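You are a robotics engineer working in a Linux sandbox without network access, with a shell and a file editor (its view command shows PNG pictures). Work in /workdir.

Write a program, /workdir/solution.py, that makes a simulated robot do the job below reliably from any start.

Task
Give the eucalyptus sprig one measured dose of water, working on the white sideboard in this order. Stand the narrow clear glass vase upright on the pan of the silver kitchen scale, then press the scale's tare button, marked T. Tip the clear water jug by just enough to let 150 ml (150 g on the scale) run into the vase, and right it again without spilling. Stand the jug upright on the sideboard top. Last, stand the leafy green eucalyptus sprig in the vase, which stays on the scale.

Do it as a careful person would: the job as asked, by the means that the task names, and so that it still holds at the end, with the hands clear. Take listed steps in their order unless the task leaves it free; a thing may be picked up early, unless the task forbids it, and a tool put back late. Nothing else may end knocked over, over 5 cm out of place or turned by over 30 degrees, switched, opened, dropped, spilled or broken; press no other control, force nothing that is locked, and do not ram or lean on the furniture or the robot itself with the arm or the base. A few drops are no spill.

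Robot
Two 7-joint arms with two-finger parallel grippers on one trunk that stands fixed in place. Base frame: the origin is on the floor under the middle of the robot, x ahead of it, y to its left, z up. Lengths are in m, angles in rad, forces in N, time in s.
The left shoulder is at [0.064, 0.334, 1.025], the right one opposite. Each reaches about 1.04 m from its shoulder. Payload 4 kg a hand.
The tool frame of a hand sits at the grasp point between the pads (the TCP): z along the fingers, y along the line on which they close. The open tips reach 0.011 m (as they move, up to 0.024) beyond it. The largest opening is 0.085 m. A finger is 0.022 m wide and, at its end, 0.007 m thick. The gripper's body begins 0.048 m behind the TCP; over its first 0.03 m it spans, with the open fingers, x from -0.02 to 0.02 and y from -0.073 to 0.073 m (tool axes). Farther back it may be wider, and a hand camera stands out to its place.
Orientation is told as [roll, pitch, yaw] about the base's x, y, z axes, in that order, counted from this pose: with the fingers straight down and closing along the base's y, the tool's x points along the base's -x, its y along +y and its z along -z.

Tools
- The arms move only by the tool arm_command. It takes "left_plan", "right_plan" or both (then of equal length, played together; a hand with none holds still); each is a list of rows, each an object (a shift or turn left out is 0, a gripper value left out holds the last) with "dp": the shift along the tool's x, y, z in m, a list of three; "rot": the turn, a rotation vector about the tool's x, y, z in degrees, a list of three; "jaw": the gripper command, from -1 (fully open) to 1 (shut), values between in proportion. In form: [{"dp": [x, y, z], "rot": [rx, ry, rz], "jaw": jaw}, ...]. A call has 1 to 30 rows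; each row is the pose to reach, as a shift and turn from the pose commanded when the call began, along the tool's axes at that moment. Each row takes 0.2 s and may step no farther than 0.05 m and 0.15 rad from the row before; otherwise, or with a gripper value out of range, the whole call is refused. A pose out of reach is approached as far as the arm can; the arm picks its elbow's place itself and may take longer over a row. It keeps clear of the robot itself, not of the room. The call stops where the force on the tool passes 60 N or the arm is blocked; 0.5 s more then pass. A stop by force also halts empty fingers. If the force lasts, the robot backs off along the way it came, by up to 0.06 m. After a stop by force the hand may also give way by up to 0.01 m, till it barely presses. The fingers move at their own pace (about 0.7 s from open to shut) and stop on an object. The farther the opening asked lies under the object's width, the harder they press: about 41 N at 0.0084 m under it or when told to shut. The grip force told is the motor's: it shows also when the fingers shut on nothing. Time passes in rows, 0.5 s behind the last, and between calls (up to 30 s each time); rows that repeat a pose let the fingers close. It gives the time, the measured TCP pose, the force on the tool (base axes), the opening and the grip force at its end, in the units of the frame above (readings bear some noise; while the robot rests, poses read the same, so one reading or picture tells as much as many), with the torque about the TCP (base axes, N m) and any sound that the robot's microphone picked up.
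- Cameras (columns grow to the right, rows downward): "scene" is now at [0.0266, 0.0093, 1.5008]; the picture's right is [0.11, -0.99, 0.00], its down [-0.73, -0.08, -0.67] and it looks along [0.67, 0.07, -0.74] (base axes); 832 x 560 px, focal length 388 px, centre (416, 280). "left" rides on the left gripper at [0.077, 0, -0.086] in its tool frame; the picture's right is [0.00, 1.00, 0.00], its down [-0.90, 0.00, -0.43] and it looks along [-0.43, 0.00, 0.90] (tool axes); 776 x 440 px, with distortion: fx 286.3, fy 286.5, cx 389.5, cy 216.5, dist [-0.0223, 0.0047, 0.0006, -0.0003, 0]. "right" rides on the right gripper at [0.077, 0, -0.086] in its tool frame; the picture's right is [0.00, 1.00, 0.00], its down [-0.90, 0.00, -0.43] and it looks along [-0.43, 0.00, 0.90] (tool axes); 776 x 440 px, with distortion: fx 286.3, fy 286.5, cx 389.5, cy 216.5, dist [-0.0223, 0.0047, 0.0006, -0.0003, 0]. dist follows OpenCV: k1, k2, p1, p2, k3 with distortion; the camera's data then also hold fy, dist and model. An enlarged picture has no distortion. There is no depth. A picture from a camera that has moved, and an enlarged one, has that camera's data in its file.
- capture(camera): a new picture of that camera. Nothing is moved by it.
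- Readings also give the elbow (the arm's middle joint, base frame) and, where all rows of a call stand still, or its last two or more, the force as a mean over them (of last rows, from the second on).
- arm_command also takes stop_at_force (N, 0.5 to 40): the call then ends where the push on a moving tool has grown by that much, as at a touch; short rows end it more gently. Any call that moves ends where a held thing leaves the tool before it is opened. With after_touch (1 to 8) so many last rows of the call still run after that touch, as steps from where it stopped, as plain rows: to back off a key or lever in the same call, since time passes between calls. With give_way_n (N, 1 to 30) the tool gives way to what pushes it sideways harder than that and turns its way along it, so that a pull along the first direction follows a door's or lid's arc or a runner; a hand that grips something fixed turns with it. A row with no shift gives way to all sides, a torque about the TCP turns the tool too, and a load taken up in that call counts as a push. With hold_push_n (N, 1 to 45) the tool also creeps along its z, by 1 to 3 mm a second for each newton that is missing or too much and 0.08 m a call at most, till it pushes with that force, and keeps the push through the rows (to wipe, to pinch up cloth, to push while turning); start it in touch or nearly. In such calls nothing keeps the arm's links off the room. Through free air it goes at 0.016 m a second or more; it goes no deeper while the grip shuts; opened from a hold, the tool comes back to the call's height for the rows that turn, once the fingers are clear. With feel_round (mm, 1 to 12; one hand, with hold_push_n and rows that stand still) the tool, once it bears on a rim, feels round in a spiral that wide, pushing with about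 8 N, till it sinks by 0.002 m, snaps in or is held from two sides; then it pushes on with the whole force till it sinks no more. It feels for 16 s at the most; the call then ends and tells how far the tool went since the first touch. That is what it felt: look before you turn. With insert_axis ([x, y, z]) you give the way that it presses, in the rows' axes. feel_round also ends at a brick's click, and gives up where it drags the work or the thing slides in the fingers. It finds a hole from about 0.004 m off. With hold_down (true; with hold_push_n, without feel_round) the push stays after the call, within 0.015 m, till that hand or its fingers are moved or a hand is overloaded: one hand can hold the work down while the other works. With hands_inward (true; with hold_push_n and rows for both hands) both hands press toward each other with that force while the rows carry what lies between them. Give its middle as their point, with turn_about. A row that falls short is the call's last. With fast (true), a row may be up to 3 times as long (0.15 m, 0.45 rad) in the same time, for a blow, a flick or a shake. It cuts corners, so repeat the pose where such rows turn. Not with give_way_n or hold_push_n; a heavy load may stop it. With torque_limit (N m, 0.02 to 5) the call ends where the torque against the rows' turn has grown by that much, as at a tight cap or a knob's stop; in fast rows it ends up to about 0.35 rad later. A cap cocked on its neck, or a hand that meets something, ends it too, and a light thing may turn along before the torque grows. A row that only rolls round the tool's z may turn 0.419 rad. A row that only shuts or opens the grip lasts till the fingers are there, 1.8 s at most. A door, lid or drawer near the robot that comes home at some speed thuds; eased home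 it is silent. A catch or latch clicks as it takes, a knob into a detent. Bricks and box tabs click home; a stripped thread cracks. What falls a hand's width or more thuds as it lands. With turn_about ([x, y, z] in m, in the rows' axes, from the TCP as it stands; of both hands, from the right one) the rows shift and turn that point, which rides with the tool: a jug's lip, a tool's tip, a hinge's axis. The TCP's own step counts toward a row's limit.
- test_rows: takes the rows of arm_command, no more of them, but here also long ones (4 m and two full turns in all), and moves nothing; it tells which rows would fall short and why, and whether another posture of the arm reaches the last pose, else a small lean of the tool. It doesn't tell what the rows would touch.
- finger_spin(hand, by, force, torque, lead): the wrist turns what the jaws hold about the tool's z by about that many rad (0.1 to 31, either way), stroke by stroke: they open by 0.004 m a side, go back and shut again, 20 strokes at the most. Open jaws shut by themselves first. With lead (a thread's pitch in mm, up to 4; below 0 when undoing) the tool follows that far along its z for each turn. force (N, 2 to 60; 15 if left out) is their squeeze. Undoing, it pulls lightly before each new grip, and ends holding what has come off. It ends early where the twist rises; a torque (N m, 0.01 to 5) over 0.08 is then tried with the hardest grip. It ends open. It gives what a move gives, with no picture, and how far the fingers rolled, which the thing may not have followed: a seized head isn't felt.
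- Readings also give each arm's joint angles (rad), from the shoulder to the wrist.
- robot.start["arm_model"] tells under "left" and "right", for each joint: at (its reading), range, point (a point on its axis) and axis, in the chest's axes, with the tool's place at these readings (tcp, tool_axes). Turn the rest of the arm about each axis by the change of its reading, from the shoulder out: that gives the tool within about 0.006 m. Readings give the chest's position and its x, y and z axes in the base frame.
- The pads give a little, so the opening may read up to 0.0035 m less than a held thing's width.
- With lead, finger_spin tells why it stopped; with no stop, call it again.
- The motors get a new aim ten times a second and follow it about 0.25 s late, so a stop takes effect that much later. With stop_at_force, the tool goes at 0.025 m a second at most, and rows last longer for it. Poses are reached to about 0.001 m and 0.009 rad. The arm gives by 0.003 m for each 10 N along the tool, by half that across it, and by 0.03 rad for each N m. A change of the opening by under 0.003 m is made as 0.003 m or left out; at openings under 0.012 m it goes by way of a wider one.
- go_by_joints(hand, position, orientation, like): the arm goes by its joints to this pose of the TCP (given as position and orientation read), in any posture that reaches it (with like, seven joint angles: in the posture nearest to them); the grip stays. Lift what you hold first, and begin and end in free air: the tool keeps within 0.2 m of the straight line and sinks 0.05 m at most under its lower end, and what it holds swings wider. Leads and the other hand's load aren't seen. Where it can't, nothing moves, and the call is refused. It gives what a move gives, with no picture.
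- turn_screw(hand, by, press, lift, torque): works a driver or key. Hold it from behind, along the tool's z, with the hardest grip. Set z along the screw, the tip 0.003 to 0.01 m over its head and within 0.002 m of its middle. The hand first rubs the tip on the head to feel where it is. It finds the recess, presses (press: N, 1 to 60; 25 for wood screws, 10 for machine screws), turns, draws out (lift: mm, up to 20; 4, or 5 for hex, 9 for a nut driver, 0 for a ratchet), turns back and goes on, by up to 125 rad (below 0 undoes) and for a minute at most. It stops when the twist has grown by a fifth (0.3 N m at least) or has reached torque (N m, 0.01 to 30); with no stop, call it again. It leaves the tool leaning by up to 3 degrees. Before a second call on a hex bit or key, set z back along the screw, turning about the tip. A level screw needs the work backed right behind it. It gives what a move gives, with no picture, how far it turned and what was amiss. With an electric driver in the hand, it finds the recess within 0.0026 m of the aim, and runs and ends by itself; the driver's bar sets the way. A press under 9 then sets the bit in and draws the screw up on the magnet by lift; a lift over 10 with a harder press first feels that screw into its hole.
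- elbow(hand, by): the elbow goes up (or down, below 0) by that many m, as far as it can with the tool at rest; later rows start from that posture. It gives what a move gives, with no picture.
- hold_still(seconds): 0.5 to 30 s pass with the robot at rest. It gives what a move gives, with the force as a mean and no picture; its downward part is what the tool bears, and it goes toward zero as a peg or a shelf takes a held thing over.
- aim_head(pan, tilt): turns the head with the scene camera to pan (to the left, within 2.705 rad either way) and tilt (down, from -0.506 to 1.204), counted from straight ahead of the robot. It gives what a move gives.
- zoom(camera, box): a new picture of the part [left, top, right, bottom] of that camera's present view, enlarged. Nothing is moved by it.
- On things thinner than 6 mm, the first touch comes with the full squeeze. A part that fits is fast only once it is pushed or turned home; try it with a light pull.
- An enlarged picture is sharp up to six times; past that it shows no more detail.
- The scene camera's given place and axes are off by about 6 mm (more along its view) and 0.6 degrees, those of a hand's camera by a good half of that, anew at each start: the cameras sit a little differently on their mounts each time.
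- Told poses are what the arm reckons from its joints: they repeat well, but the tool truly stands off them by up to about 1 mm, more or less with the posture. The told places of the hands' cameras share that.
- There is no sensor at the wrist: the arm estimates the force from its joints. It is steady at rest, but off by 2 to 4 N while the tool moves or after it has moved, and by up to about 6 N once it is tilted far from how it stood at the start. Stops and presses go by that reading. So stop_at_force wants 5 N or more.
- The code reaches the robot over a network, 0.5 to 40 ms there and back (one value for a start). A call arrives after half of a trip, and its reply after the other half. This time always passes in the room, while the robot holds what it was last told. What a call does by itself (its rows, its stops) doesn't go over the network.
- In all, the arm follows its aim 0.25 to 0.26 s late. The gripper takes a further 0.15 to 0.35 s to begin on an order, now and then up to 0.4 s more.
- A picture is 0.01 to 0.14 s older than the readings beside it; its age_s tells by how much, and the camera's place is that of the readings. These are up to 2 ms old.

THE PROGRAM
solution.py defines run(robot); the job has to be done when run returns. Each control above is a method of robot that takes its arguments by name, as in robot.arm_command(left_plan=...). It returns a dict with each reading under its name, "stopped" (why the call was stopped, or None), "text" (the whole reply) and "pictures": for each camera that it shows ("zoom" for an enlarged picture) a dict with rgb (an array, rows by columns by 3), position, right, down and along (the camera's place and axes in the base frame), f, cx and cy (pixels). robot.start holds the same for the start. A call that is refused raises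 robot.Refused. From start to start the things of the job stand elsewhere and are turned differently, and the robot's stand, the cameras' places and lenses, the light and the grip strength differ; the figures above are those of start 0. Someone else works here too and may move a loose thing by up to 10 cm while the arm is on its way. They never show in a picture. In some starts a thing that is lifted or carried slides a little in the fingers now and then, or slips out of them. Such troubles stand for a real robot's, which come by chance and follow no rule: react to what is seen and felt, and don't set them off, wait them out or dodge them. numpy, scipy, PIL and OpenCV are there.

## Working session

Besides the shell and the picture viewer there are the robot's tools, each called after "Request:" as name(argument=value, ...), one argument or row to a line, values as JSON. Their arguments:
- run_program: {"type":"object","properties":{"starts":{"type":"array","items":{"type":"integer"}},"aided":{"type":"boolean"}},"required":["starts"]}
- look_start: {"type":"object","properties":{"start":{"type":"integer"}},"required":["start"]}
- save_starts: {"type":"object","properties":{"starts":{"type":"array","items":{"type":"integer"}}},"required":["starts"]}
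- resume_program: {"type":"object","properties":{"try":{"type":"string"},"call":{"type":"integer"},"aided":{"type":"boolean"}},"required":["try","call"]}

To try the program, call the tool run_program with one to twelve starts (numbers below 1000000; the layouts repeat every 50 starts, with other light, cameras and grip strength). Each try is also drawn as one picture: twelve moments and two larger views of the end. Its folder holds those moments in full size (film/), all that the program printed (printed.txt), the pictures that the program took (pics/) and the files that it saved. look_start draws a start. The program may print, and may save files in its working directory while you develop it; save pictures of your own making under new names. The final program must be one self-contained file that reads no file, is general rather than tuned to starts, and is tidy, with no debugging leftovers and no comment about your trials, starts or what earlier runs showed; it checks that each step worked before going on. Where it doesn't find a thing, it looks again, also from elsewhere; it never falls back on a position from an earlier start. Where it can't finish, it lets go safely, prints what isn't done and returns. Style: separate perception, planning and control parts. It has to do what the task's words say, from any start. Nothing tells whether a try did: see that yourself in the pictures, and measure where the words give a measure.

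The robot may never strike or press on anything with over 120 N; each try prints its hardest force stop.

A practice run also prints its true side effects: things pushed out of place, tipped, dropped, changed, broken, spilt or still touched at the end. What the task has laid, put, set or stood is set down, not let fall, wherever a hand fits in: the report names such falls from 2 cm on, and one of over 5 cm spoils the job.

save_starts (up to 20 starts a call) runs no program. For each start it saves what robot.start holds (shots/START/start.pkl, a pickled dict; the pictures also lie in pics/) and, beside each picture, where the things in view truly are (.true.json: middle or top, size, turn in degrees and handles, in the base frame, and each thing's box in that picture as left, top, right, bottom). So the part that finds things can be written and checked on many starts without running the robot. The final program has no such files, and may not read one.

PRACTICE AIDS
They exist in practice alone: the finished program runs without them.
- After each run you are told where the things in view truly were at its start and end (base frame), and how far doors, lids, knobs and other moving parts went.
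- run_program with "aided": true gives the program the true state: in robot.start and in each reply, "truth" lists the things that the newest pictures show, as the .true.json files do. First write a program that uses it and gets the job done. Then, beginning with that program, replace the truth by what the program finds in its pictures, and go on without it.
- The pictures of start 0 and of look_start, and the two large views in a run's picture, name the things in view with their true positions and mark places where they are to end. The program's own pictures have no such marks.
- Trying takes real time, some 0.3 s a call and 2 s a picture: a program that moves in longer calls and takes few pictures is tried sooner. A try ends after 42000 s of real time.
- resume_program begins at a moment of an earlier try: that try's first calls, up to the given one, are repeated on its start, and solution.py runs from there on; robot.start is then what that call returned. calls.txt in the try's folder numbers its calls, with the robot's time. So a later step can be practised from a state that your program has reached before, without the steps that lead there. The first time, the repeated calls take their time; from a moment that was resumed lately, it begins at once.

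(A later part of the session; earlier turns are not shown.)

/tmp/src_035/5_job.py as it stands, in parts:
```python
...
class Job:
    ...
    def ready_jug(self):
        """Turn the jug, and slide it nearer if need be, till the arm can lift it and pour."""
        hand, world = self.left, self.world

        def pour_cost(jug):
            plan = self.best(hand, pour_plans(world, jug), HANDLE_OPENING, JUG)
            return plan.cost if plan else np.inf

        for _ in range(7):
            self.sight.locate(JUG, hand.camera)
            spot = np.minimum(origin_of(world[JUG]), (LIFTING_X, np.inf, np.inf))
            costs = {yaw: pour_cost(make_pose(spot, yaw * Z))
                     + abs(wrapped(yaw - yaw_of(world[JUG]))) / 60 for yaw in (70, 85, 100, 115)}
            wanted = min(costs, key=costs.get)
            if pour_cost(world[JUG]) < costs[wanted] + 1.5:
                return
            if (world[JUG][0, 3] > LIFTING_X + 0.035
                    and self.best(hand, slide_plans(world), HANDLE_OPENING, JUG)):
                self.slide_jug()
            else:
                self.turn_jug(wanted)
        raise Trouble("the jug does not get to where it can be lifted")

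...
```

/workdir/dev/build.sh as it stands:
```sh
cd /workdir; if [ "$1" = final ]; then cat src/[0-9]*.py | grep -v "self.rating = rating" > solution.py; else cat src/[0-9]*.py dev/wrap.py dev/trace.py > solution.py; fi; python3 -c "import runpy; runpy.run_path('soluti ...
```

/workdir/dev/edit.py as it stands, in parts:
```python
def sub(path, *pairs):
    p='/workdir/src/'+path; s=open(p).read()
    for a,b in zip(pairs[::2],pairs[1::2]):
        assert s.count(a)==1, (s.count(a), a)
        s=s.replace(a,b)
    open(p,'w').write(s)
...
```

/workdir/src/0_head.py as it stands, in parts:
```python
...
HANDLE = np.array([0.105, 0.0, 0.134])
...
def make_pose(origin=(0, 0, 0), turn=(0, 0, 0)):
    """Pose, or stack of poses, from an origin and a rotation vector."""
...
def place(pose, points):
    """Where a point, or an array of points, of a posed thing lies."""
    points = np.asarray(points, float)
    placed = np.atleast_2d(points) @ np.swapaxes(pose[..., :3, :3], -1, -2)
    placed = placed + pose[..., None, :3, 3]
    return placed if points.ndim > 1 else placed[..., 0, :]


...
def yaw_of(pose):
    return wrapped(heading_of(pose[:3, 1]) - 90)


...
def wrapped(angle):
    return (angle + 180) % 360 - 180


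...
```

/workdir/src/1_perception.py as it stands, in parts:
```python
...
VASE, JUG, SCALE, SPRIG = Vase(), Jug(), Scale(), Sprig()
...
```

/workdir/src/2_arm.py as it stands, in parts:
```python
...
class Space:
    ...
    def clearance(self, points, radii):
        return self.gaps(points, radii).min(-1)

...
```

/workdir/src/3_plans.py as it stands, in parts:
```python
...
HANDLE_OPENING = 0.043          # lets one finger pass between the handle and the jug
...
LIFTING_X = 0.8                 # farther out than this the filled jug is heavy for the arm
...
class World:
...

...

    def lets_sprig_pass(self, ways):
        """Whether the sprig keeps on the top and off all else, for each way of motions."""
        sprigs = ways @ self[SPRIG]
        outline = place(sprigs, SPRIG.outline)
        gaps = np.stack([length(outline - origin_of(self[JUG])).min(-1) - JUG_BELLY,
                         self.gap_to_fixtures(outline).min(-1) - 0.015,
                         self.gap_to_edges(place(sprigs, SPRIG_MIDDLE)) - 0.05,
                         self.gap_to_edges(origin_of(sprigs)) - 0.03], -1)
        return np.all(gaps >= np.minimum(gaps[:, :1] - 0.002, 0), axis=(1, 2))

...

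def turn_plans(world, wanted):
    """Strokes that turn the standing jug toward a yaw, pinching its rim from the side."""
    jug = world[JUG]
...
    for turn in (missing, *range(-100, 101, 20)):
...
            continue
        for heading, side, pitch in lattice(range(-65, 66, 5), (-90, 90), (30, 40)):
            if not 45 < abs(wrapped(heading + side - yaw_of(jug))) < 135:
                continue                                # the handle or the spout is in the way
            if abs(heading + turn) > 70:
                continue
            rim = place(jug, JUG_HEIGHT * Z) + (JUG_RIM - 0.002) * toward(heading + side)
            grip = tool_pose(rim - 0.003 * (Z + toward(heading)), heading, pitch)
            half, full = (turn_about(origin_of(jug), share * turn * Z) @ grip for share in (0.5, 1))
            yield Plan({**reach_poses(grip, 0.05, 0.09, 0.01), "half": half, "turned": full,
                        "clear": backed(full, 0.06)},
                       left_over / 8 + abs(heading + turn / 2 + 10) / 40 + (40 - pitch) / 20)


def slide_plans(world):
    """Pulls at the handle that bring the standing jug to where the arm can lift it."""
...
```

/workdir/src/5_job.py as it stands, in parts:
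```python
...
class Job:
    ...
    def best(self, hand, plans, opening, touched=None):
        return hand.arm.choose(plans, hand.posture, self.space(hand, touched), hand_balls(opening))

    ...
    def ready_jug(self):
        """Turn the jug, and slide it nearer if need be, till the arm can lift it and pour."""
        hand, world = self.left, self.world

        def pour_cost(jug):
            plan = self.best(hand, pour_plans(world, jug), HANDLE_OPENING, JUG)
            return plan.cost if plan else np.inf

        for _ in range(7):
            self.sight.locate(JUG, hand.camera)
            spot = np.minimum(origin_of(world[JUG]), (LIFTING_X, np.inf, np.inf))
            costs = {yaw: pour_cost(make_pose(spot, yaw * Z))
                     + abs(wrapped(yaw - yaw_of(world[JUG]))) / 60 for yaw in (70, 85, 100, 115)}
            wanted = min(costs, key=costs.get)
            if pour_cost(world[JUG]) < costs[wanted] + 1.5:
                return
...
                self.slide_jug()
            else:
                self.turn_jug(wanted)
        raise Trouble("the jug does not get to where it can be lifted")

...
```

View /workdir/dev/v/w.png

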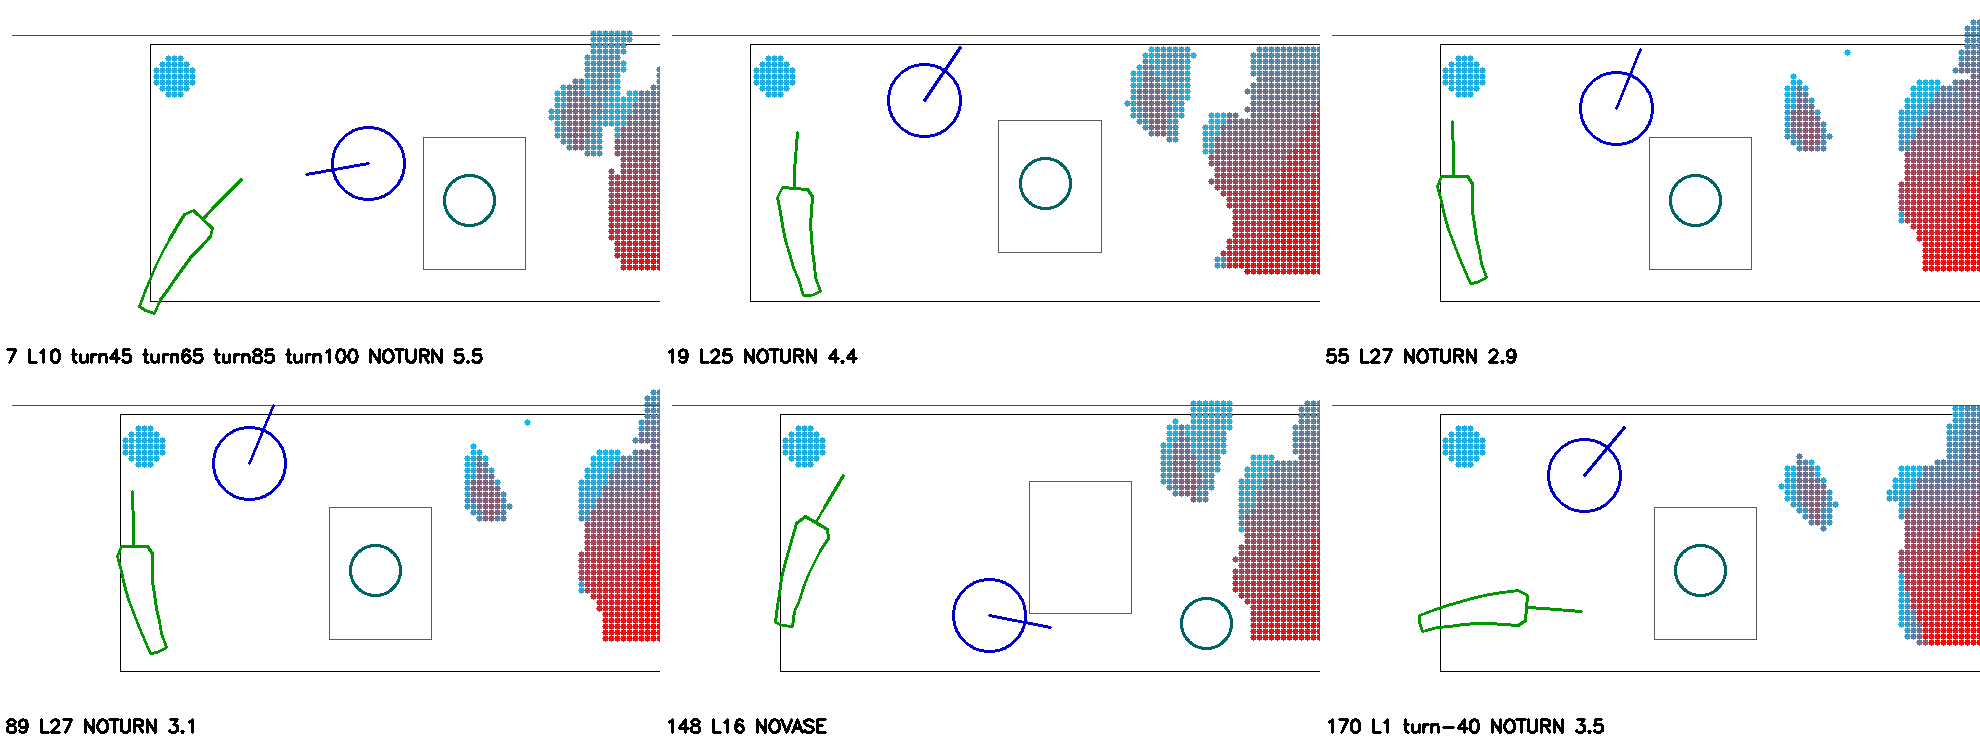

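```bash
cd /workdir && cat > /tmp/e.py <<'E'
exec(open('/workdir/dev/edit.py').read())
sub('3_plans.py','''def turn_plans(world, wanted):
    """Strokes that turn the standing jug toward a yaw, pinching its rim from the side."""
    jug, space = world[JUG], world.space((), without=JUG)
    missing = wrapped(wanted - yaw_of(jug))
    for turn in (missing, *range(-100, 101, 20)):
        left_over = abs(wrapped(missing - turn))
        shares = np.linspace(0, 1, 9)[:, None]
        handle = place(jug @ make_pose(turn=shares * turn * Z), [HANDLE])
        room = space.clearance(handle, 0.018).min()
        if abs(turn) > 110 or left_over > abs(missing) - 5 or room < 0:
            continue
''','''def turn_plans(world, wanted):
    """Strokes that turn the standing jug toward a yaw, pinching its rim from the side."""
    jug = world[JUG]
    short = wrapped(wanted - yaw_of(jug))
    missing = next(filter(world.lets_jug_turn, (short, short - 360 * np.sign(short))), short)
    for turn in (missing, *range(-100, 101, 20)):
        left_over = abs(missing - turn)
        if abs(turn) > 110 or left_over > abs(missing) - 5 or not world.lets_jug_turn(turn):
            continue
''','''    def lets_sprig_pass(self, ways):''','''    def lets_jug_turn(self, turn):
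        """Whether the handle passes everything when the jug is turned by so much."""
        jugs = self[JUG] @ make_pose(turn=np.linspace(0, turn, 25)[1:, None] * Z)
        return self.space((), without=JUG).clearance(place(jugs, [HANDLE]), 0.018).min() > 0

    def lets_sprig_pass(self, ways):''')
sub('5_job.py','''            if (world[JUG][0, 3] > LIFTING_X + 0.035
                    and self.best(hand, slide_plans(world), HANDLE_OPENING, JUG)):
''','''            far = world[JUG][0, 3] > LIFTING_X + 0.035
            turned = abs(wrapped(wanted - yaw_of(world[JUG]))) < 10
            if (far or turned) and self.best(hand, slide_plans(world), HANDLE_OPENING, JUG):
''')
E
python3 /tmp/e.py; sed -i 's/p=w\[JUG\]\[0,3\]>LIFTING_X+.035 and/p=(w[JUG][0,3]>LIFTING_X+.035 or abs(wrapped(wanted-yaw_of(w[JUG])))<10) and/' dev/mc_jug.py; python3 dev/mc_jug.py jug 7,19,55,89,123,170; python3 dev/moves.py '0*' | cut -c1-150 | tail -40; grep -h "glance scale" runs/03*/log.txt | wc -l; grep -l "glance scale.* 0.14 \[" runs/0*/log.txt
```

```text
7 L10 turn45 turn65 turn85 turn100 slide ok jug [0.83 0.01] -55 scale [ 0.78 -0.17] vase [ 0.66 -0.34] 7s
19 L25 turn-94 NOTURN 5.3 jug [0.93 0.18] -34 scale [ 0.81 -0.03] vase [ 0.73 -0.26] 2s
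55 L27 turn-102 turn178 slide turn85 ok jug [0.92 0.13] -22 scale [ 0.78 -0.01] vase [ 0.67 -0.31] 7s
89 L27 NOTURN 3.1 jug [0.94 0.2 ] -22 scale [ 0.78 -0.01] vase [ 0.67 -0.31] 1s
123 L27 NOTURN 3.2 jug [0.94 0.22] -22 scale [ 0.78 -0.01] vase [ 0.67 -0.31] 1s
170 L1 turn-100 slide turn160 turn85 ok jug [0.92 0.18] -80 scale [ 0.78 -0.02] vase [ 0.74 -0.22] 6s
013_start54 vase [98.  0.  0.] [ 0.78 -0.24  0.9 ] 14 t=23.1 go_by_joints {'hand': 'right'} p=[0.5924, -0.2238, 0.9969] q=[0.2, 0.45, -0.45, 2.28, -1.
013_start55 vase [-75. -11.   0.] [ 0.603 -0.2    0.9  ] 14 t=23.8 go_by_joints {'hand': 'right'} p=[0.5886, -0.173, 0.9967] q=[0.7, 0.44, 0.03, 2.22,
013_start56 vase [ 70. -46.   0.] [ 0.795 -0.241  0.9  ] 13 t=21.7 go_by_joints {'hand': 'right'} p=[0.6359, -0.1792, 0.9968] q=[0.66, 0.48, 0.11, 2.1
015_start21 vase [65.  9.  0.] [ 0.755 -0.237  0.9  ] 29 t=30.4 go_by_joints {'hand': 'right'} p=[0.599, -0.212, 1.0113] q=[0.67, 0.44, 0.02, 2.13, -1
017_start21 vase [90.  4.  0.] [ 0.78  -0.242  0.9  ] 29 t=29.8 go_by_joints {'hand': 'right'} p=[0.5995, -0.2109, 1.0112] q=[0.66, 0.44, 0.0, 2.13, -
017_start3 vase [ 78. -25.   0.] [ 0.849 -0.309  0.9  ] 30 t=30.2 go_by_joints {'hand': 'right'} p=[0.6814, -0.2508, 1.0118] q=[0.49, 0.51, 0.06, 1.98
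020_start21 sprig [ 38. -63.   0.] [0.712 0.357 0.828] 40 t=50.0 arm_command {'left_plan': 3} p=[0.6121, 0.4074, 0.8829] q=[-0.42, 0.8, -0.54, 1.31, 0
021_start1 vase [-77.  22.   0.] [ 0.658 -0.2    0.9  ] 32 t=32.1 go_by_joints {'hand': 'right'} p=[0.6443, -0.1844, 1.0118] q=[0.58, 0.52, -0.08, 1.9
022_start3 sprig [ 57. -18.   0.] [0.861 0.261 0.828] 71 t=84.1 arm_command {'left_plan': 7} p=[0.7172, 0.2835, 0.893] q=[-0.11, 1.05, -0.6, 0.75, -2.
025_start0 vase [-8. 66.  0.] [ 0.726 -0.283  0.9  ] 28 t=29.7 go_by_joints {'hand': 'right'} p=[0.6382, -0.3304, 1.0116] q=[0.01, 0.38, -0.17, 2.26, 
025_start2 vase [ 77. -39.   0.] [ 0.732 -0.297  0.9  ] 29 t=30.9 go_by_joints {'hand': 'right'} p=[0.563, -0.2221, 1.011] q=[0.32, 0.44, -0.5, 2.23, 
025_start4 vase [91. 18.  0.] [ 0.773 -0.222  0.9  ] 29 t=32.8 go_by_joints {'hand': 'right'} p=[0.5897, -0.2045, 1.011] q=[0.67, 0.44, -0.02, 2.14, -
025_start6 sprig [-2. 41.  0.] [0.797 0.477 0.828] 315 t=245.7 go_by_joints {'hand': 'left'} p=[0.8141, 0.433, 0.9636] q=[0.23, 1.0, 1.06, 0.94, -1.04
026_start6 vase [ 56. -57.   0.] [ 0.781 -0.252  0.9  ] 31 t=32.6 go_by_joints {'hand': 'right'} p=[0.6363, -0.1602, 1.0113] q=[0.71, 0.53, 0.02, 1.94
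028_start14 vase [77. 20.  0.] [ 0.723 -0.185  0.9  ] 98 t=84.3 go_by_joints {'hand': 'right'} p=[0.553, -0.1695, 1.0114] q=[0.86, 0.43, 0.03, 2.15, -
028_start17 vase [-2. 59.  0.] [ 0.775 -0.154  0.9  ] 30 t=31.1 go_by_joints {'hand': 'right'} p=[0.6865, -0.1774, 1.0114] q=[0.57, 0.58, -0.04, 1.83,
029_start20 sprig [-14. -42.   0.] [0.812 0.356 0.828] 302 t=262.5 arm_command {'left_plan': 7} p=[0.7406, 0.3825, 0.8933] q=[0.07, 1.09, 0.59, 0.61, 
029_start20 sprig [ -9. -29.   0.] [0.803 0.327 0.828] 306 t=265.0 arm_command {'left_plan': 7} p=[0.7402, 0.3819, 0.973] q=[-0.01, 1.11, 0.6, 0.25, 2
032_start1 sprig [-8. -2. -1.] [ 0.755 -0.009  0.985] 327 t=296.8 arm_command {'left_plan': 1} p=[0.7451, -0.0046, 1.0718] q=[-0.11, 1.11, -1.13, 1.8,
032_start27 sprig [-7. -4. -2.] [ 0.756 -0.001  0.984] 334 t=303.8 arm_command {'left_plan': 1} p=[0.7444, 0.0039, 1.0761] q=[-0.14, 1.12, -1.15, 1.82
032_start28 sprig [  1. -13.   0.] [0.774 0.222 0.828] 363 t=304.1 arm_command {'left_plan': 7} p=[0.6865, 0.2169, 0.8934] q=[0.42, 0.96, 0.62, 0.93, 
032_start28 sprig [  4. -65.   0.] [0.778 0.157 0.828] 365 t=307.3 arm_command {'left_plan': 12, 'stop_at_force': 10} p=[0.6858, 0.2181, 0.8438] q=[0.
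033_start104 vase [32. 78.  0.] [ 0.714 -0.162  0.9  ] 29 t=32.3 go_by_joints {'hand': 'right'} p=[0.5916, -0.2038, 1.0117] q=[0.66, 0.44, -0.04, 2.13
033_start109 vase [ 27. -80.   0.] [ 0.606 -0.293  0.9  ] 36 t=34.2 go_by_joints {'hand': 'right'} p=[0.4934, -0.1609, 1.0113] q=[0.76, 0.48, -0.35, 2
033_start113 sprig [-10.  -4.  -2.] [0.702 0.018 0.984] 324 t=304.9 arm_command {'left_plan': 1} p=[0.6901, 0.0202, 1.0739] q=[0.1, 0.93, -0.87, 1.95,
034_start22 vase [96. -3.  0.] [ 0.735 -0.227  0.9  ] 34 t=36.0 arm_command {'right_plan': 7} p=[0.5852, -0.205, 0.9325] q=[0.74, 0.64, 0.06, 2.21, -1
308
runs/028_start17/log.txt
```

```bash
cd /workdir && sh dev/build.sh
```

```text
1953 solution.py
```

Request:
run_program(
  starts=[81,82,83,85,86,89,115,120,129,139],
  aided=true,
)

```text
start 81: the program ran to its end; ended at 310 s after 337 calls; force stops 0; side effects: none; picture: runs/038_start81/film.png
truly, at the start (base frame, m): glass vase middle [0.614, -0.174, 0.9], turned 7.0 degrees; kitchen scale pan top [0.728, 0.019, 0.838], turned -90.0 degrees; kitchen scale tare button middle [0.624, -0.036, 0.839], slid to -0.0 (shut 0.0, open 0.002); water jug middle [0.677, 0.251, 0.925], turned 54.0 degrees; sideboard top top [0.762, -0.15, 0.82], turned -90.0 degrees; eucalyptus sprig middle [0.674, 0.456, 0.828], turned -6.0 degrees
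truly, at the end (base frame, m): glass vase middle [0.717, 0.023, 0.918], turned 3.0 degrees; kitchen scale pan top [0.728, 0.019, 0.838], turned -90.0 degrees; kitchen scale tare button middle [0.624, -0.036, 0.839], slid to -0.0 (shut 0.0, open 0.002); water jug middle [0.702, 0.239, 0.925], turned 79.0 degrees; sideboard top top [0.762, -0.15, 0.82], turned -90.0 degrees; eucalyptus sprig middle [0.715, 0.028, 0.987], turned -91.0 degrees; press wheel middle [0.75, -0.505, 1.114], turned to 0.0 degrees (shut 0.0, open 2400.0); press platen middle [0.75, -0.5, 0.925], slid to 0.0 (shut 0.0, open 0.06)
truly, parts that move: kitchen scale tare button slides from 0 (shut) to 2 (open) mm: -0 at the start, -0 to 1.2 on the way, -0 at the end; press wheel turns from 0 (shut) to 2400 (open) degrees: 0 at the start, 0 to 0 on the way, 0 at the end; press platen slides from 0 (shut) to 60 (open) mm: 0 at the start, 0 to 0 on the way, 0 at the end; top sideboard drawer slides from 0 (shut) to 328 (open) mm: 0 at the start, 0 to 0 on the way, 0 at the end; dial turns from 0 (shut) to 355 (open) degrees: 0 at the start, 0 to 0 on the way, 0 at the end
The vase holds 152 g of water.
The job is done.

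start 82: the program ran to its end; ended at 307 s after 334 calls; force stops 0; side effects: none; picture: runs/038_start82/film.png
truly, at the start (base frame, m): glass vase middle [0.624, -0.248, 0.9], turned 160.0 degrees; kitchen scale pan top [0.728, 0.022, 0.838], turned -90.0 degrees; kitchen scale tare button middle [0.624, -0.033, 0.839], slid to -0.0 (shut 0.0, open 0.002); water jug middle [0.724, 0.249, 0.925], turned 54.0 degrees; sideboard top top [0.762, -0.15, 0.82], turned -90.0 degrees; eucalyptus sprig middle [0.726, 0.434, 0.828], turned 9.0 degrees
truly, at the end (base frame, m): glass vase middle [0.714, 0.028, 0.918], turned 170.0 degrees; kitchen scale pan top [0.728, 0.022, 0.838], turned -90.0 degrees; kitchen scale tare button middle [0.624, -0.033, 0.839], slid to -0.0 (shut 0.0, open 0.002); water jug middle [0.713, 0.259, 0.925], turned 77.0 degrees; sideboard top top [0.762, -0.15, 0.82], turned -90.0 degrees; eucalyptus sprig middle [0.711, 0.031, 0.987], turned -86.0 degrees; press wheel middle [0.75, -0.505, 1.114], turned to 0.0 degrees (shut 0.0, open 2400.0); press platen middle [0.75, -0.5, 0.925], slid to 0.0 (shut 0.0, open 0.06)
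truly, parts that move: kitchen scale tare button slides from 0 (shut) to 2 (open) mm: -0 at the start, -0 to 1.5 on the way, -0 at the end; press wheel turns from 0 (shut) to 2400 (open) degrees: 0 at the start, 0 to 0 on the way, 0 at the end; press platen slides from 0 (shut) to 60 (open) mm: 0 at the start, 0 to 0 on the way, 0 at the end; top sideboard drawer slides from 0 (shut) to 328 (open) mm: 0 at the start, 0 to 0 on the way, 0 at the end; dial turns from 0 (shut) to 355 (open) degrees: 0 at the start, 0 to 0 on the way, 0 at the end
The vase holds 151 g of water.
The job is done.

start 83: the program ran to its end; ended at 326 s after 360 calls; force stops 0; side effects: none; picture: runs/038_start83/film.png
truly, at the start (base frame, m): glass vase middle [0.592, -0.321, 0.9], turned 80.0 degrees; kitchen scale pan top [0.728, -0.125, 0.838], turned -90.0 degrees; kitchen scale tare button middle [0.624, -0.18, 0.839], slid to -0.0 (shut 0.0, open 0.002); water jug middle [0.736, 0.099, 0.925], turned -4.0 degrees; sideboard top top [0.762, -0.2, 0.82], turned -90.0 degrees; eucalyptus sprig middle [0.734, 0.335, 0.828], turned 49.0 degrees
truly, at the end (base frame, m): glass vase middle [0.717, -0.118, 0.918], turned 99.0 degrees; kitchen scale pan top [0.728, -0.125, 0.838], turned -90.0 degrees; kitchen scale tare button middle [0.624, -0.18, 0.839], slid to -0.0 (shut 0.0, open 0.002); water jug middle [0.71, 0.107, 0.925], turned 94.0 degrees; sideboard top top [0.762, -0.2, 0.82], turned -90.0 degrees; eucalyptus sprig middle [0.701, -0.108, 0.98], turned -160.0 degrees; press wheel middle [0.75, -0.555, 1.114], turned to 0.0 degrees (shut 0.0, open 2400.0); press platen middle [0.75, -0.55, 0.925], slid to 0.0 (shut 0.0, open 0.06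)
truly, parts that move: kitchen scale tare button slides from 0 (shut) to 2 (open) mm: -0 at the start, -0 to 1.2 on the way, -0 at the end; press wheel turns from 0 (shut) to 2400 (open) degrees: 0 at the start, 0 to 0 on the way, 0 at the end; press platen slides from 0 (shut) to 60 (open) mm: 0 at the start, 0 to 0 on the way, 0 at the end; top sideboard drawer slides from 0 (shut) to 328 (open) mm: 0 at the start, 0 to 0 on the way, 0 at the end; dial turns from 0 (shut) to 355 (open) degrees: 0 at the start, 0 to 0 on the way, 0 at the end
The vase holds 152 g of water.
The job is done.

start 85: the program ran to its end; ended at 342 s after 354 calls; force stops 0; side effects: none; picture: runs/038_start85/film.png
truly, at the start (base frame, m): glass vase middle [0.812, -0.213, 0.9], turned -65.0 degrees; kitchen scale pan top [0.869, -0.03, 0.838], turned -90.0 degrees; kitchen scale tare button middle [0.765, -0.085, 0.839], slid to -0.0 (shut 0.0, open 0.002); water jug middle [0.867, 0.19, 0.925], turned 180.0 degrees; sideboard top top [0.862, -0.15, 0.82], turned -90.0 degrees; eucalyptus sprig middle [0.861, 0.371, 0.828], turned 26.0 degrees
truly, at the end (base frame, m): glass vase middle [0.852, -0.02, 0.918], turned -65.0 degrees; kitchen scale pan top [0.869, -0.03, 0.838], turned -90.0 degrees; kitchen scale tare button middle [0.765, -0.085, 0.839], slid to -0.0 (shut 0.0, open 0.002); water jug middle [0.74, 0.169, 0.925], turned 116.0 degrees; sideboard top top [0.862, -0.15, 0.82], turned -90.0 degrees; eucalyptus sprig middle [0.835, -0.015, 0.98], turned -145.0 degrees; press wheel middle [0.85, -0.505, 1.114], turned to 0.0 degrees (shut 0.0, open 2400.0)
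truly, parts that move: kitchen scale tare button slides from 0 (shut) to 2 (open) mm: -0 at the start, -0 to 0.9 on the way, -0 at the end; press wheel turns from 0 (shut) to 2400 (open) degrees: 0 at the start, 0 to 0 on the way, 0 at the end; press platen slides from 0 (shut) to 60 (open) mm: 0 at the start, 0 to 0 on the way, 0 at the end; top sideboard drawer slides from 0 (shut) to 328 (open) mm: 0 at the start, 0 to 0 on the way, 0 at the end; dial turns from 0 (shut) to 355 (open) degrees: 0 at the start, 0 to 0 on the way, 0 at the end; left sideboard door turns from 0 (shut) to 108 (open) degrees: 0 at the start, 0 to 0 on the way, 0 at the end
The vase holds 147 g of water.
The job is done.

start 86: the program ran to its end; ended at 295 s after 338 calls; force stops 0; side effects: none; picture: runs/038_start86/film.png
truly, at the start (base frame, m): glass vase middle [0.692, -0.341, 0.9], turned -107.0 degrees; kitchen scale pan top [0.855, -0.08, 0.838], turned -90.0 degrees; kitchen scale tare button middle [0.751, -0.135, 0.839], slid to -0.0 (shut 0.0, open 0.002); water jug middle [0.84, 0.12, 0.925], turned 27.0 degrees; sideboard top top [0.862, -0.2, 0.82], turned -90.0 degrees; eucalyptus sprig middle [0.789, 0.321, 0.828], turned 14.0 degrees
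truly, at the end (base frame, m): glass vase middle [0.836, -0.074, 0.918], turned -107.0 degrees; kitchen scale pan top [0.855, -0.08, 0.838], turned -90.0 degrees; kitchen scale tare button middle [0.751, -0.135, 0.839], slid to -0.0 (shut 0.0, open 0.002); water jug middle [0.795, 0.135, 0.925], turned 95.0 degrees; sideboard top top [0.862, -0.2, 0.82], turned -90.0 degrees; eucalyptus sprig middle [0.819, -0.065, 0.981], turned -141.0 degrees; press wheel middle [0.85, -0.555, 1.114], turned to 0.0 degrees (shut 0.0, open 2400.0)
truly, parts that move: kitchen scale tare button slides from 0 (shut) to 2 (open) mm: -0 at the start, -0 to 1.4 on the way, -0 at the end; press wheel turns from 0 (shut) to 2400 (open) degrees: 0 at the start, 0 to 0 on the way, 0 at the end; press platen slides from 0 (shut) to 60 (open) mm: 0 at the start, 0 to 0 on the way, 0 at the end; top sideboard drawer slides from 0 (shut) to 328 (open) mm: 0 at the start, 0 to 0 on the way, 0 at the end; dial turns from 0 (shut) to 355 (open) degrees: 0 at the start, 0 to 0 on the way, 0 at the end
The vase holds 151 g of water.
The job is done.

start 89: the program ran to its end; ended at 403 s after 413 calls; force stops 0; side effects: none; picture: runs/038_start89/film.png
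truly, at the start (base frame, m): glass vase middle [0.686, -0.332, 0.9], turned 71.0 degrees; kitchen scale pan top [0.866, -0.08, 0.838], turned -90.0 degrees; water jug middle [0.817, 0.166, 0.925], turned 90.0 degrees; sideboard top top [0.862, -0.2, 0.82], turned -90.0 degrees; eucalyptus sprig middle [0.949, 0.22, 0.828], turned -95.0 degrees
truly, at the end (base frame, m): glass vase middle [0.852, -0.076, 0.918], turned 72.0 degrees; kitchen scale pan top [0.866, -0.08, 0.838], turned -90.0 degrees; kitchen scale tare button middle [0.762, -0.135, 0.839], slid to -0.0 (shut 0.0, open 0.002); water jug middle [0.726, 0.129, 0.925], turned 95.0 degrees; sideboard top top [0.862, -0.2, 0.82], turned -90.0 degrees; eucalyptus sprig middle [0.875, -0.075, 0.977], turned -27.0 degrees; press wheel middle [0.85, -0.555, 1.114], turned to 0.0 degrees (shut 0.0, open 2400.0)
truly, parts that move: press wheel turns from 0 (shut) to 2400 (open) degrees: 0 at the start, 0 to 0 on the way, 0 at the end; kitchen scale tare button slides from 0 (shut) to 2 (open) mm: -0 at the start, -0 to 1.5 on the way, -0 at the end; press platen slides from 0 (shut) to 60 (open) mm: 0 at the start, 0 to 0 on the way, 0 at the end; top sideboard drawer slides from 0 (shut) to 328 (open) mm: 0 at the start, 0 to 0 on the way, 0 at the end; dial turns from 0 (shut) to 355 (open) degrees: 0 at the start, 0 to 0.3 on the way, 0.3 at the end; left sideboard door turns from 0 (shut) to 108 (open) degrees: 0 at the start, 0 to 0 on the way, 0 at the end
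The vase holds 152 g of water.
The job is done.

start 115: the program ran to its end; ended at 291 s after 322 calls; force stops 0; side effects: none; picture: runs/038_start115/film.png
truly, at the start (base frame, m): glass vase middle [0.704, -0.276, 0.9], turned 55.0 degrees; kitchen scale pan top [0.81, -0.08, 0.838], turned -90.0 degrees; kitchen scale tare button middle [0.706, -0.135, 0.839], slid to -0.0 (shut 0.0, open 0.002); water jug middle [0.786, 0.213, 0.925], turned 129.0 degrees; sideboard top top [0.812, -0.2, 0.82], turned -90.0 degrees; eucalyptus sprig middle [0.767, 0.393, 0.828], turned -7.0 degrees
truly, at the end (base frame, m): glass vase middle [0.794, -0.07, 0.918], turned 55.0 degrees; kitchen scale pan top [0.81, -0.08, 0.838], turned -90.0 degrees; kitchen scale tare button middle [0.706, -0.135, 0.839], slid to -0.0 (shut 0.0, open 0.002); water jug middle [0.76, 0.176, 0.925], turned 94.0 degrees; sideboard top top [0.812, -0.2, 0.82], turned -90.0 degrees; eucalyptus sprig middle [0.776, -0.058, 0.985], turned -156.0 degrees; press wheel middle [0.8, -0.555, 1.114], turned to 0.0 degrees (shut 0.0, open 2400.0)
truly, parts that move: kitchen scale tare button slides from 0 (shut) to 2 (open) mm: -0 at the start, -0 to 1 on the way, -0 at the end; press wheel turns from 0 (shut) to 2400 (open) degrees: 0 at the start, 0 to 0 on the way, 0 at the end; press platen slides from 0 (shut) to 60 (open) mm: 0 at the start, 0 to 0 on the way, 0 at the end; top sideboard drawer slides from 0 (shut) to 328 (open) mm: 0 at the start, 0 to 0 on the way, 0 at the end; dial turns from 0 (shut) to 355 (open) degrees: 0 at the start, 0 to 0 on the way, 0 at the end
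The vase holds 152 g of water.
The job is done.

start 120: the program ran to its end; ended at 304 s after 331 calls; force stops 0; side effects: none; picture: runs/038_start120/film.png
truly, at the start (base frame, m): glass vase middle [0.694, -0.23, 0.9], turned -107.0 degrees; kitchen scale pan top [0.828, 0.01, 0.838], turned -90.0 degrees; kitchen scale tare button middle [0.724, -0.045, 0.839], slid to -0.0 (shut 0.0, open 0.002); water jug middle [0.775, 0.236, 0.925], turned -149.0 degrees; sideboard top top [0.862, -0.15, 0.82], turned -90.0 degrees; eucalyptus sprig middle [0.826, 0.398, 0.828], turned -177.0 degrees
truly, at the end (base frame, m): glass vase middle [0.813, 0.018, 0.918], turned -107.0 degrees; kitchen scale pan top [0.828, 0.01, 0.838], turned -90.0 degrees; kitchen scale tare button middle [0.724, -0.045, 0.839], slid to -0.0 (shut 0.0, open 0.002); water jug middle [0.783, 0.203, 0.925], turned 56.0 degrees; sideboard top top [0.862, -0.15, 0.82], turned -90.0 degrees; eucalyptus sprig middle [0.808, 0.02, 0.987], turned -100.0 degrees; press wheel middle [0.85, -0.505, 1.114], turned to 0.0 degrees (shut 0.0, open 2400.0)
truly, parts that move: kitchen scale tare button slides from 0 (shut) to 2 (open) mm: -0 at the start, -0 to 2 on the way, -0 at the end; press wheel turns from 0 (shut) to 2400 (open) degrees: 0 at the start, 0 to 0 on the way, 0 at the end; press platen slides from 0 (shut) to 60 (open) mm: 0 at the start, 0 to 0 on the way, 0 at the end; top sideboard drawer slides from 0 (shut) to 328 (open) mm: 0 at the start, 0 to 0 on the way, 0 at the end; dial turns from 0 (shut) to 355 (open) degrees: 0 at the start, 0 to 0 on the way, 0 at the end; left sideboard door turns from 0 (shut) to 108 (open) degrees: 0 at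 the start, 0 to 0 on the way, 0 at the end
The vase holds 153 g of water.
The job is done.

start 129: the program ran to its end; ended at 360 s after 460 calls; force stops 1, the hardest at 92 N; side effects: vase tipped; spilled 146 ml or g; something was spilt; picture: runs/038_start129/film.png
truly, at the start (base frame, m): glass vase middle [0.652, -0.189, 0.9], turned 172.0 degrees; kitchen scale pan top [0.719, -0.03, 0.838], turned -90.0 degrees; kitchen scale tare button middle [0.615, -0.085, 0.839], slid to -0.0 (shut 0.0, open 0.002); water jug middle [0.813, 0.162, 0.925], turned 157.0 degrees; sideboard top top [0.812, -0.15, 0.82], turned -90.0 degrees; eucalyptus sprig middle [0.849, 0.309, 0.828], turned -180.0 degrees
truly, at the end (base frame, m): glass vase middle [0.601, 0.186, 0.858], turned 170.0 degrees; kitchen scale pan top [0.717, -0.036, 0.838], turned -93.0 degrees; kitchen scale tare button middle [0.61, -0.085, 0.839], slid to -0.0 (shut 0.0, open 0.002); water jug middle [0.838, 0.155, 0.925], turned 77.0 degrees; sideboard top top [0.812, -0.15, 0.82], turned -90.0 degrees; eucalyptus sprig middle [0.642, 0.325, 0.828], turned 75.0 degrees; press wheel middle [0.8, -0.505, 1.114], turned to 0.0 degrees (shut 0.0, open 2400.0); press platen middle [0.8, -0.5, 0.925], slid to 0.0 (shut 0.0, open 0.06)
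truly, parts that move: kitchen scale tare button slides from 0 (shut) to 2 (open) mm: -0 at the start, -0 to 1.5 on the way, -0 at the end; press wheel turns from 0 (shut) to 2400 (open) degrees: 0 at the start, 0 to 0 on the way, 0 at the end; press platen slides from 0 (shut) to 60 (open) mm: 0 at the start, 0 to 0 on the way, 0 at the end; top sideboard drawer slides from 0 (shut) to 328 (open) mm: 0 at the start, 0 to 0 on the way, 0 at the end; dial turns from 0 (shut) to 355 (open) degrees: 0 at the start, 0 to 0 on the way, 0 at the end; left sideboard door turns from 0 (shut) to 108 (open) degrees: 0 at the start, 0 to 0 on the way, 0 at the end
Trouble: the display cannot be read
Trouble: the left arm was stopped: stopped (left hand): the force on the tool passed its limit at 92 N (the readings are from after the stop); the commanded pose is now the measured one
Trouble: the vase is nowhere to be seen
Trouble: the vase is nowhere to be seen
Trouble: the vase is nowhere to be seen
The vase holds 147 g of water.
Not done: stand the sprig in the vase.

start 139: the program ran to its end; ended at 337 s after 358 calls; force stops 0; side effects: none; picture: runs/038_start139/film.png
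truly, at the start (base frame, m): glass vase middle [0.686, -0.332, 0.9], turned 71.0 degrees; kitchen scale pan top [0.866, -0.08, 0.838], turned -90.0 degrees; kitchen scale tare button middle [0.762, -0.135, 0.839], slid to -0.0 (shut 0.0, open 0.002); water jug middle [0.817, 0.166, 0.925], turned 90.0 degrees; sideboard top top [0.862, -0.2, 0.82], turned -90.0 degrees; eucalyptus sprig middle [0.949, 0.22, 0.828], turned -95.0 degrees
truly, at the end (base frame, m): glass vase middle [0.841, -0.077, 0.918], turned 71.0 degrees; kitchen scale pan top [0.866, -0.08, 0.838], turned -90.0 degrees; kitchen scale tare button middle [0.762, -0.135, 0.839], slid to -0.0 (shut 0.0, open 0.002); water jug middle [0.753, 0.129, 0.925], turned 97.0 degrees; sideboard top top [0.862, -0.2, 0.82], turned -90.0 degrees; eucalyptus sprig middle [0.823, -0.07, 0.98], turned -143.0 degrees; press wheel middle [0.85, -0.555, 1.114], turned to 0.0 degrees (shut 0.0, open 2400.0)
truly, parts that move: kitchen scale tare button slides from 0 (shut) to 2 (open) mm: -0 at the start, -0 to 1.2 on the way, -0 at the end; press wheel turns from 0 (shut) to 2400 (open) degrees: 0 at the start, 0 to 0 on the way, 0 at the end; press platen slides from 0 (shut) to 60 (open) mm: 0 at the start, 0 to 0 on the way, 0 at the end; top sideboard drawer slides from 0 (shut) to 328 (open) mm: 0 at the start, 0 to 0 on the way, 0 at the end; dial turns from 0 (shut) to 355 (open) degrees: 0 at the start, 0 to 0 on the way, 0 at the end; left sideboard door turns from 0 (shut) to 108 (open) degrees: 0 at the start, 0 to 0 on the way, 0 at the end
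The vase holds 153 g of water.
The job is done.
```

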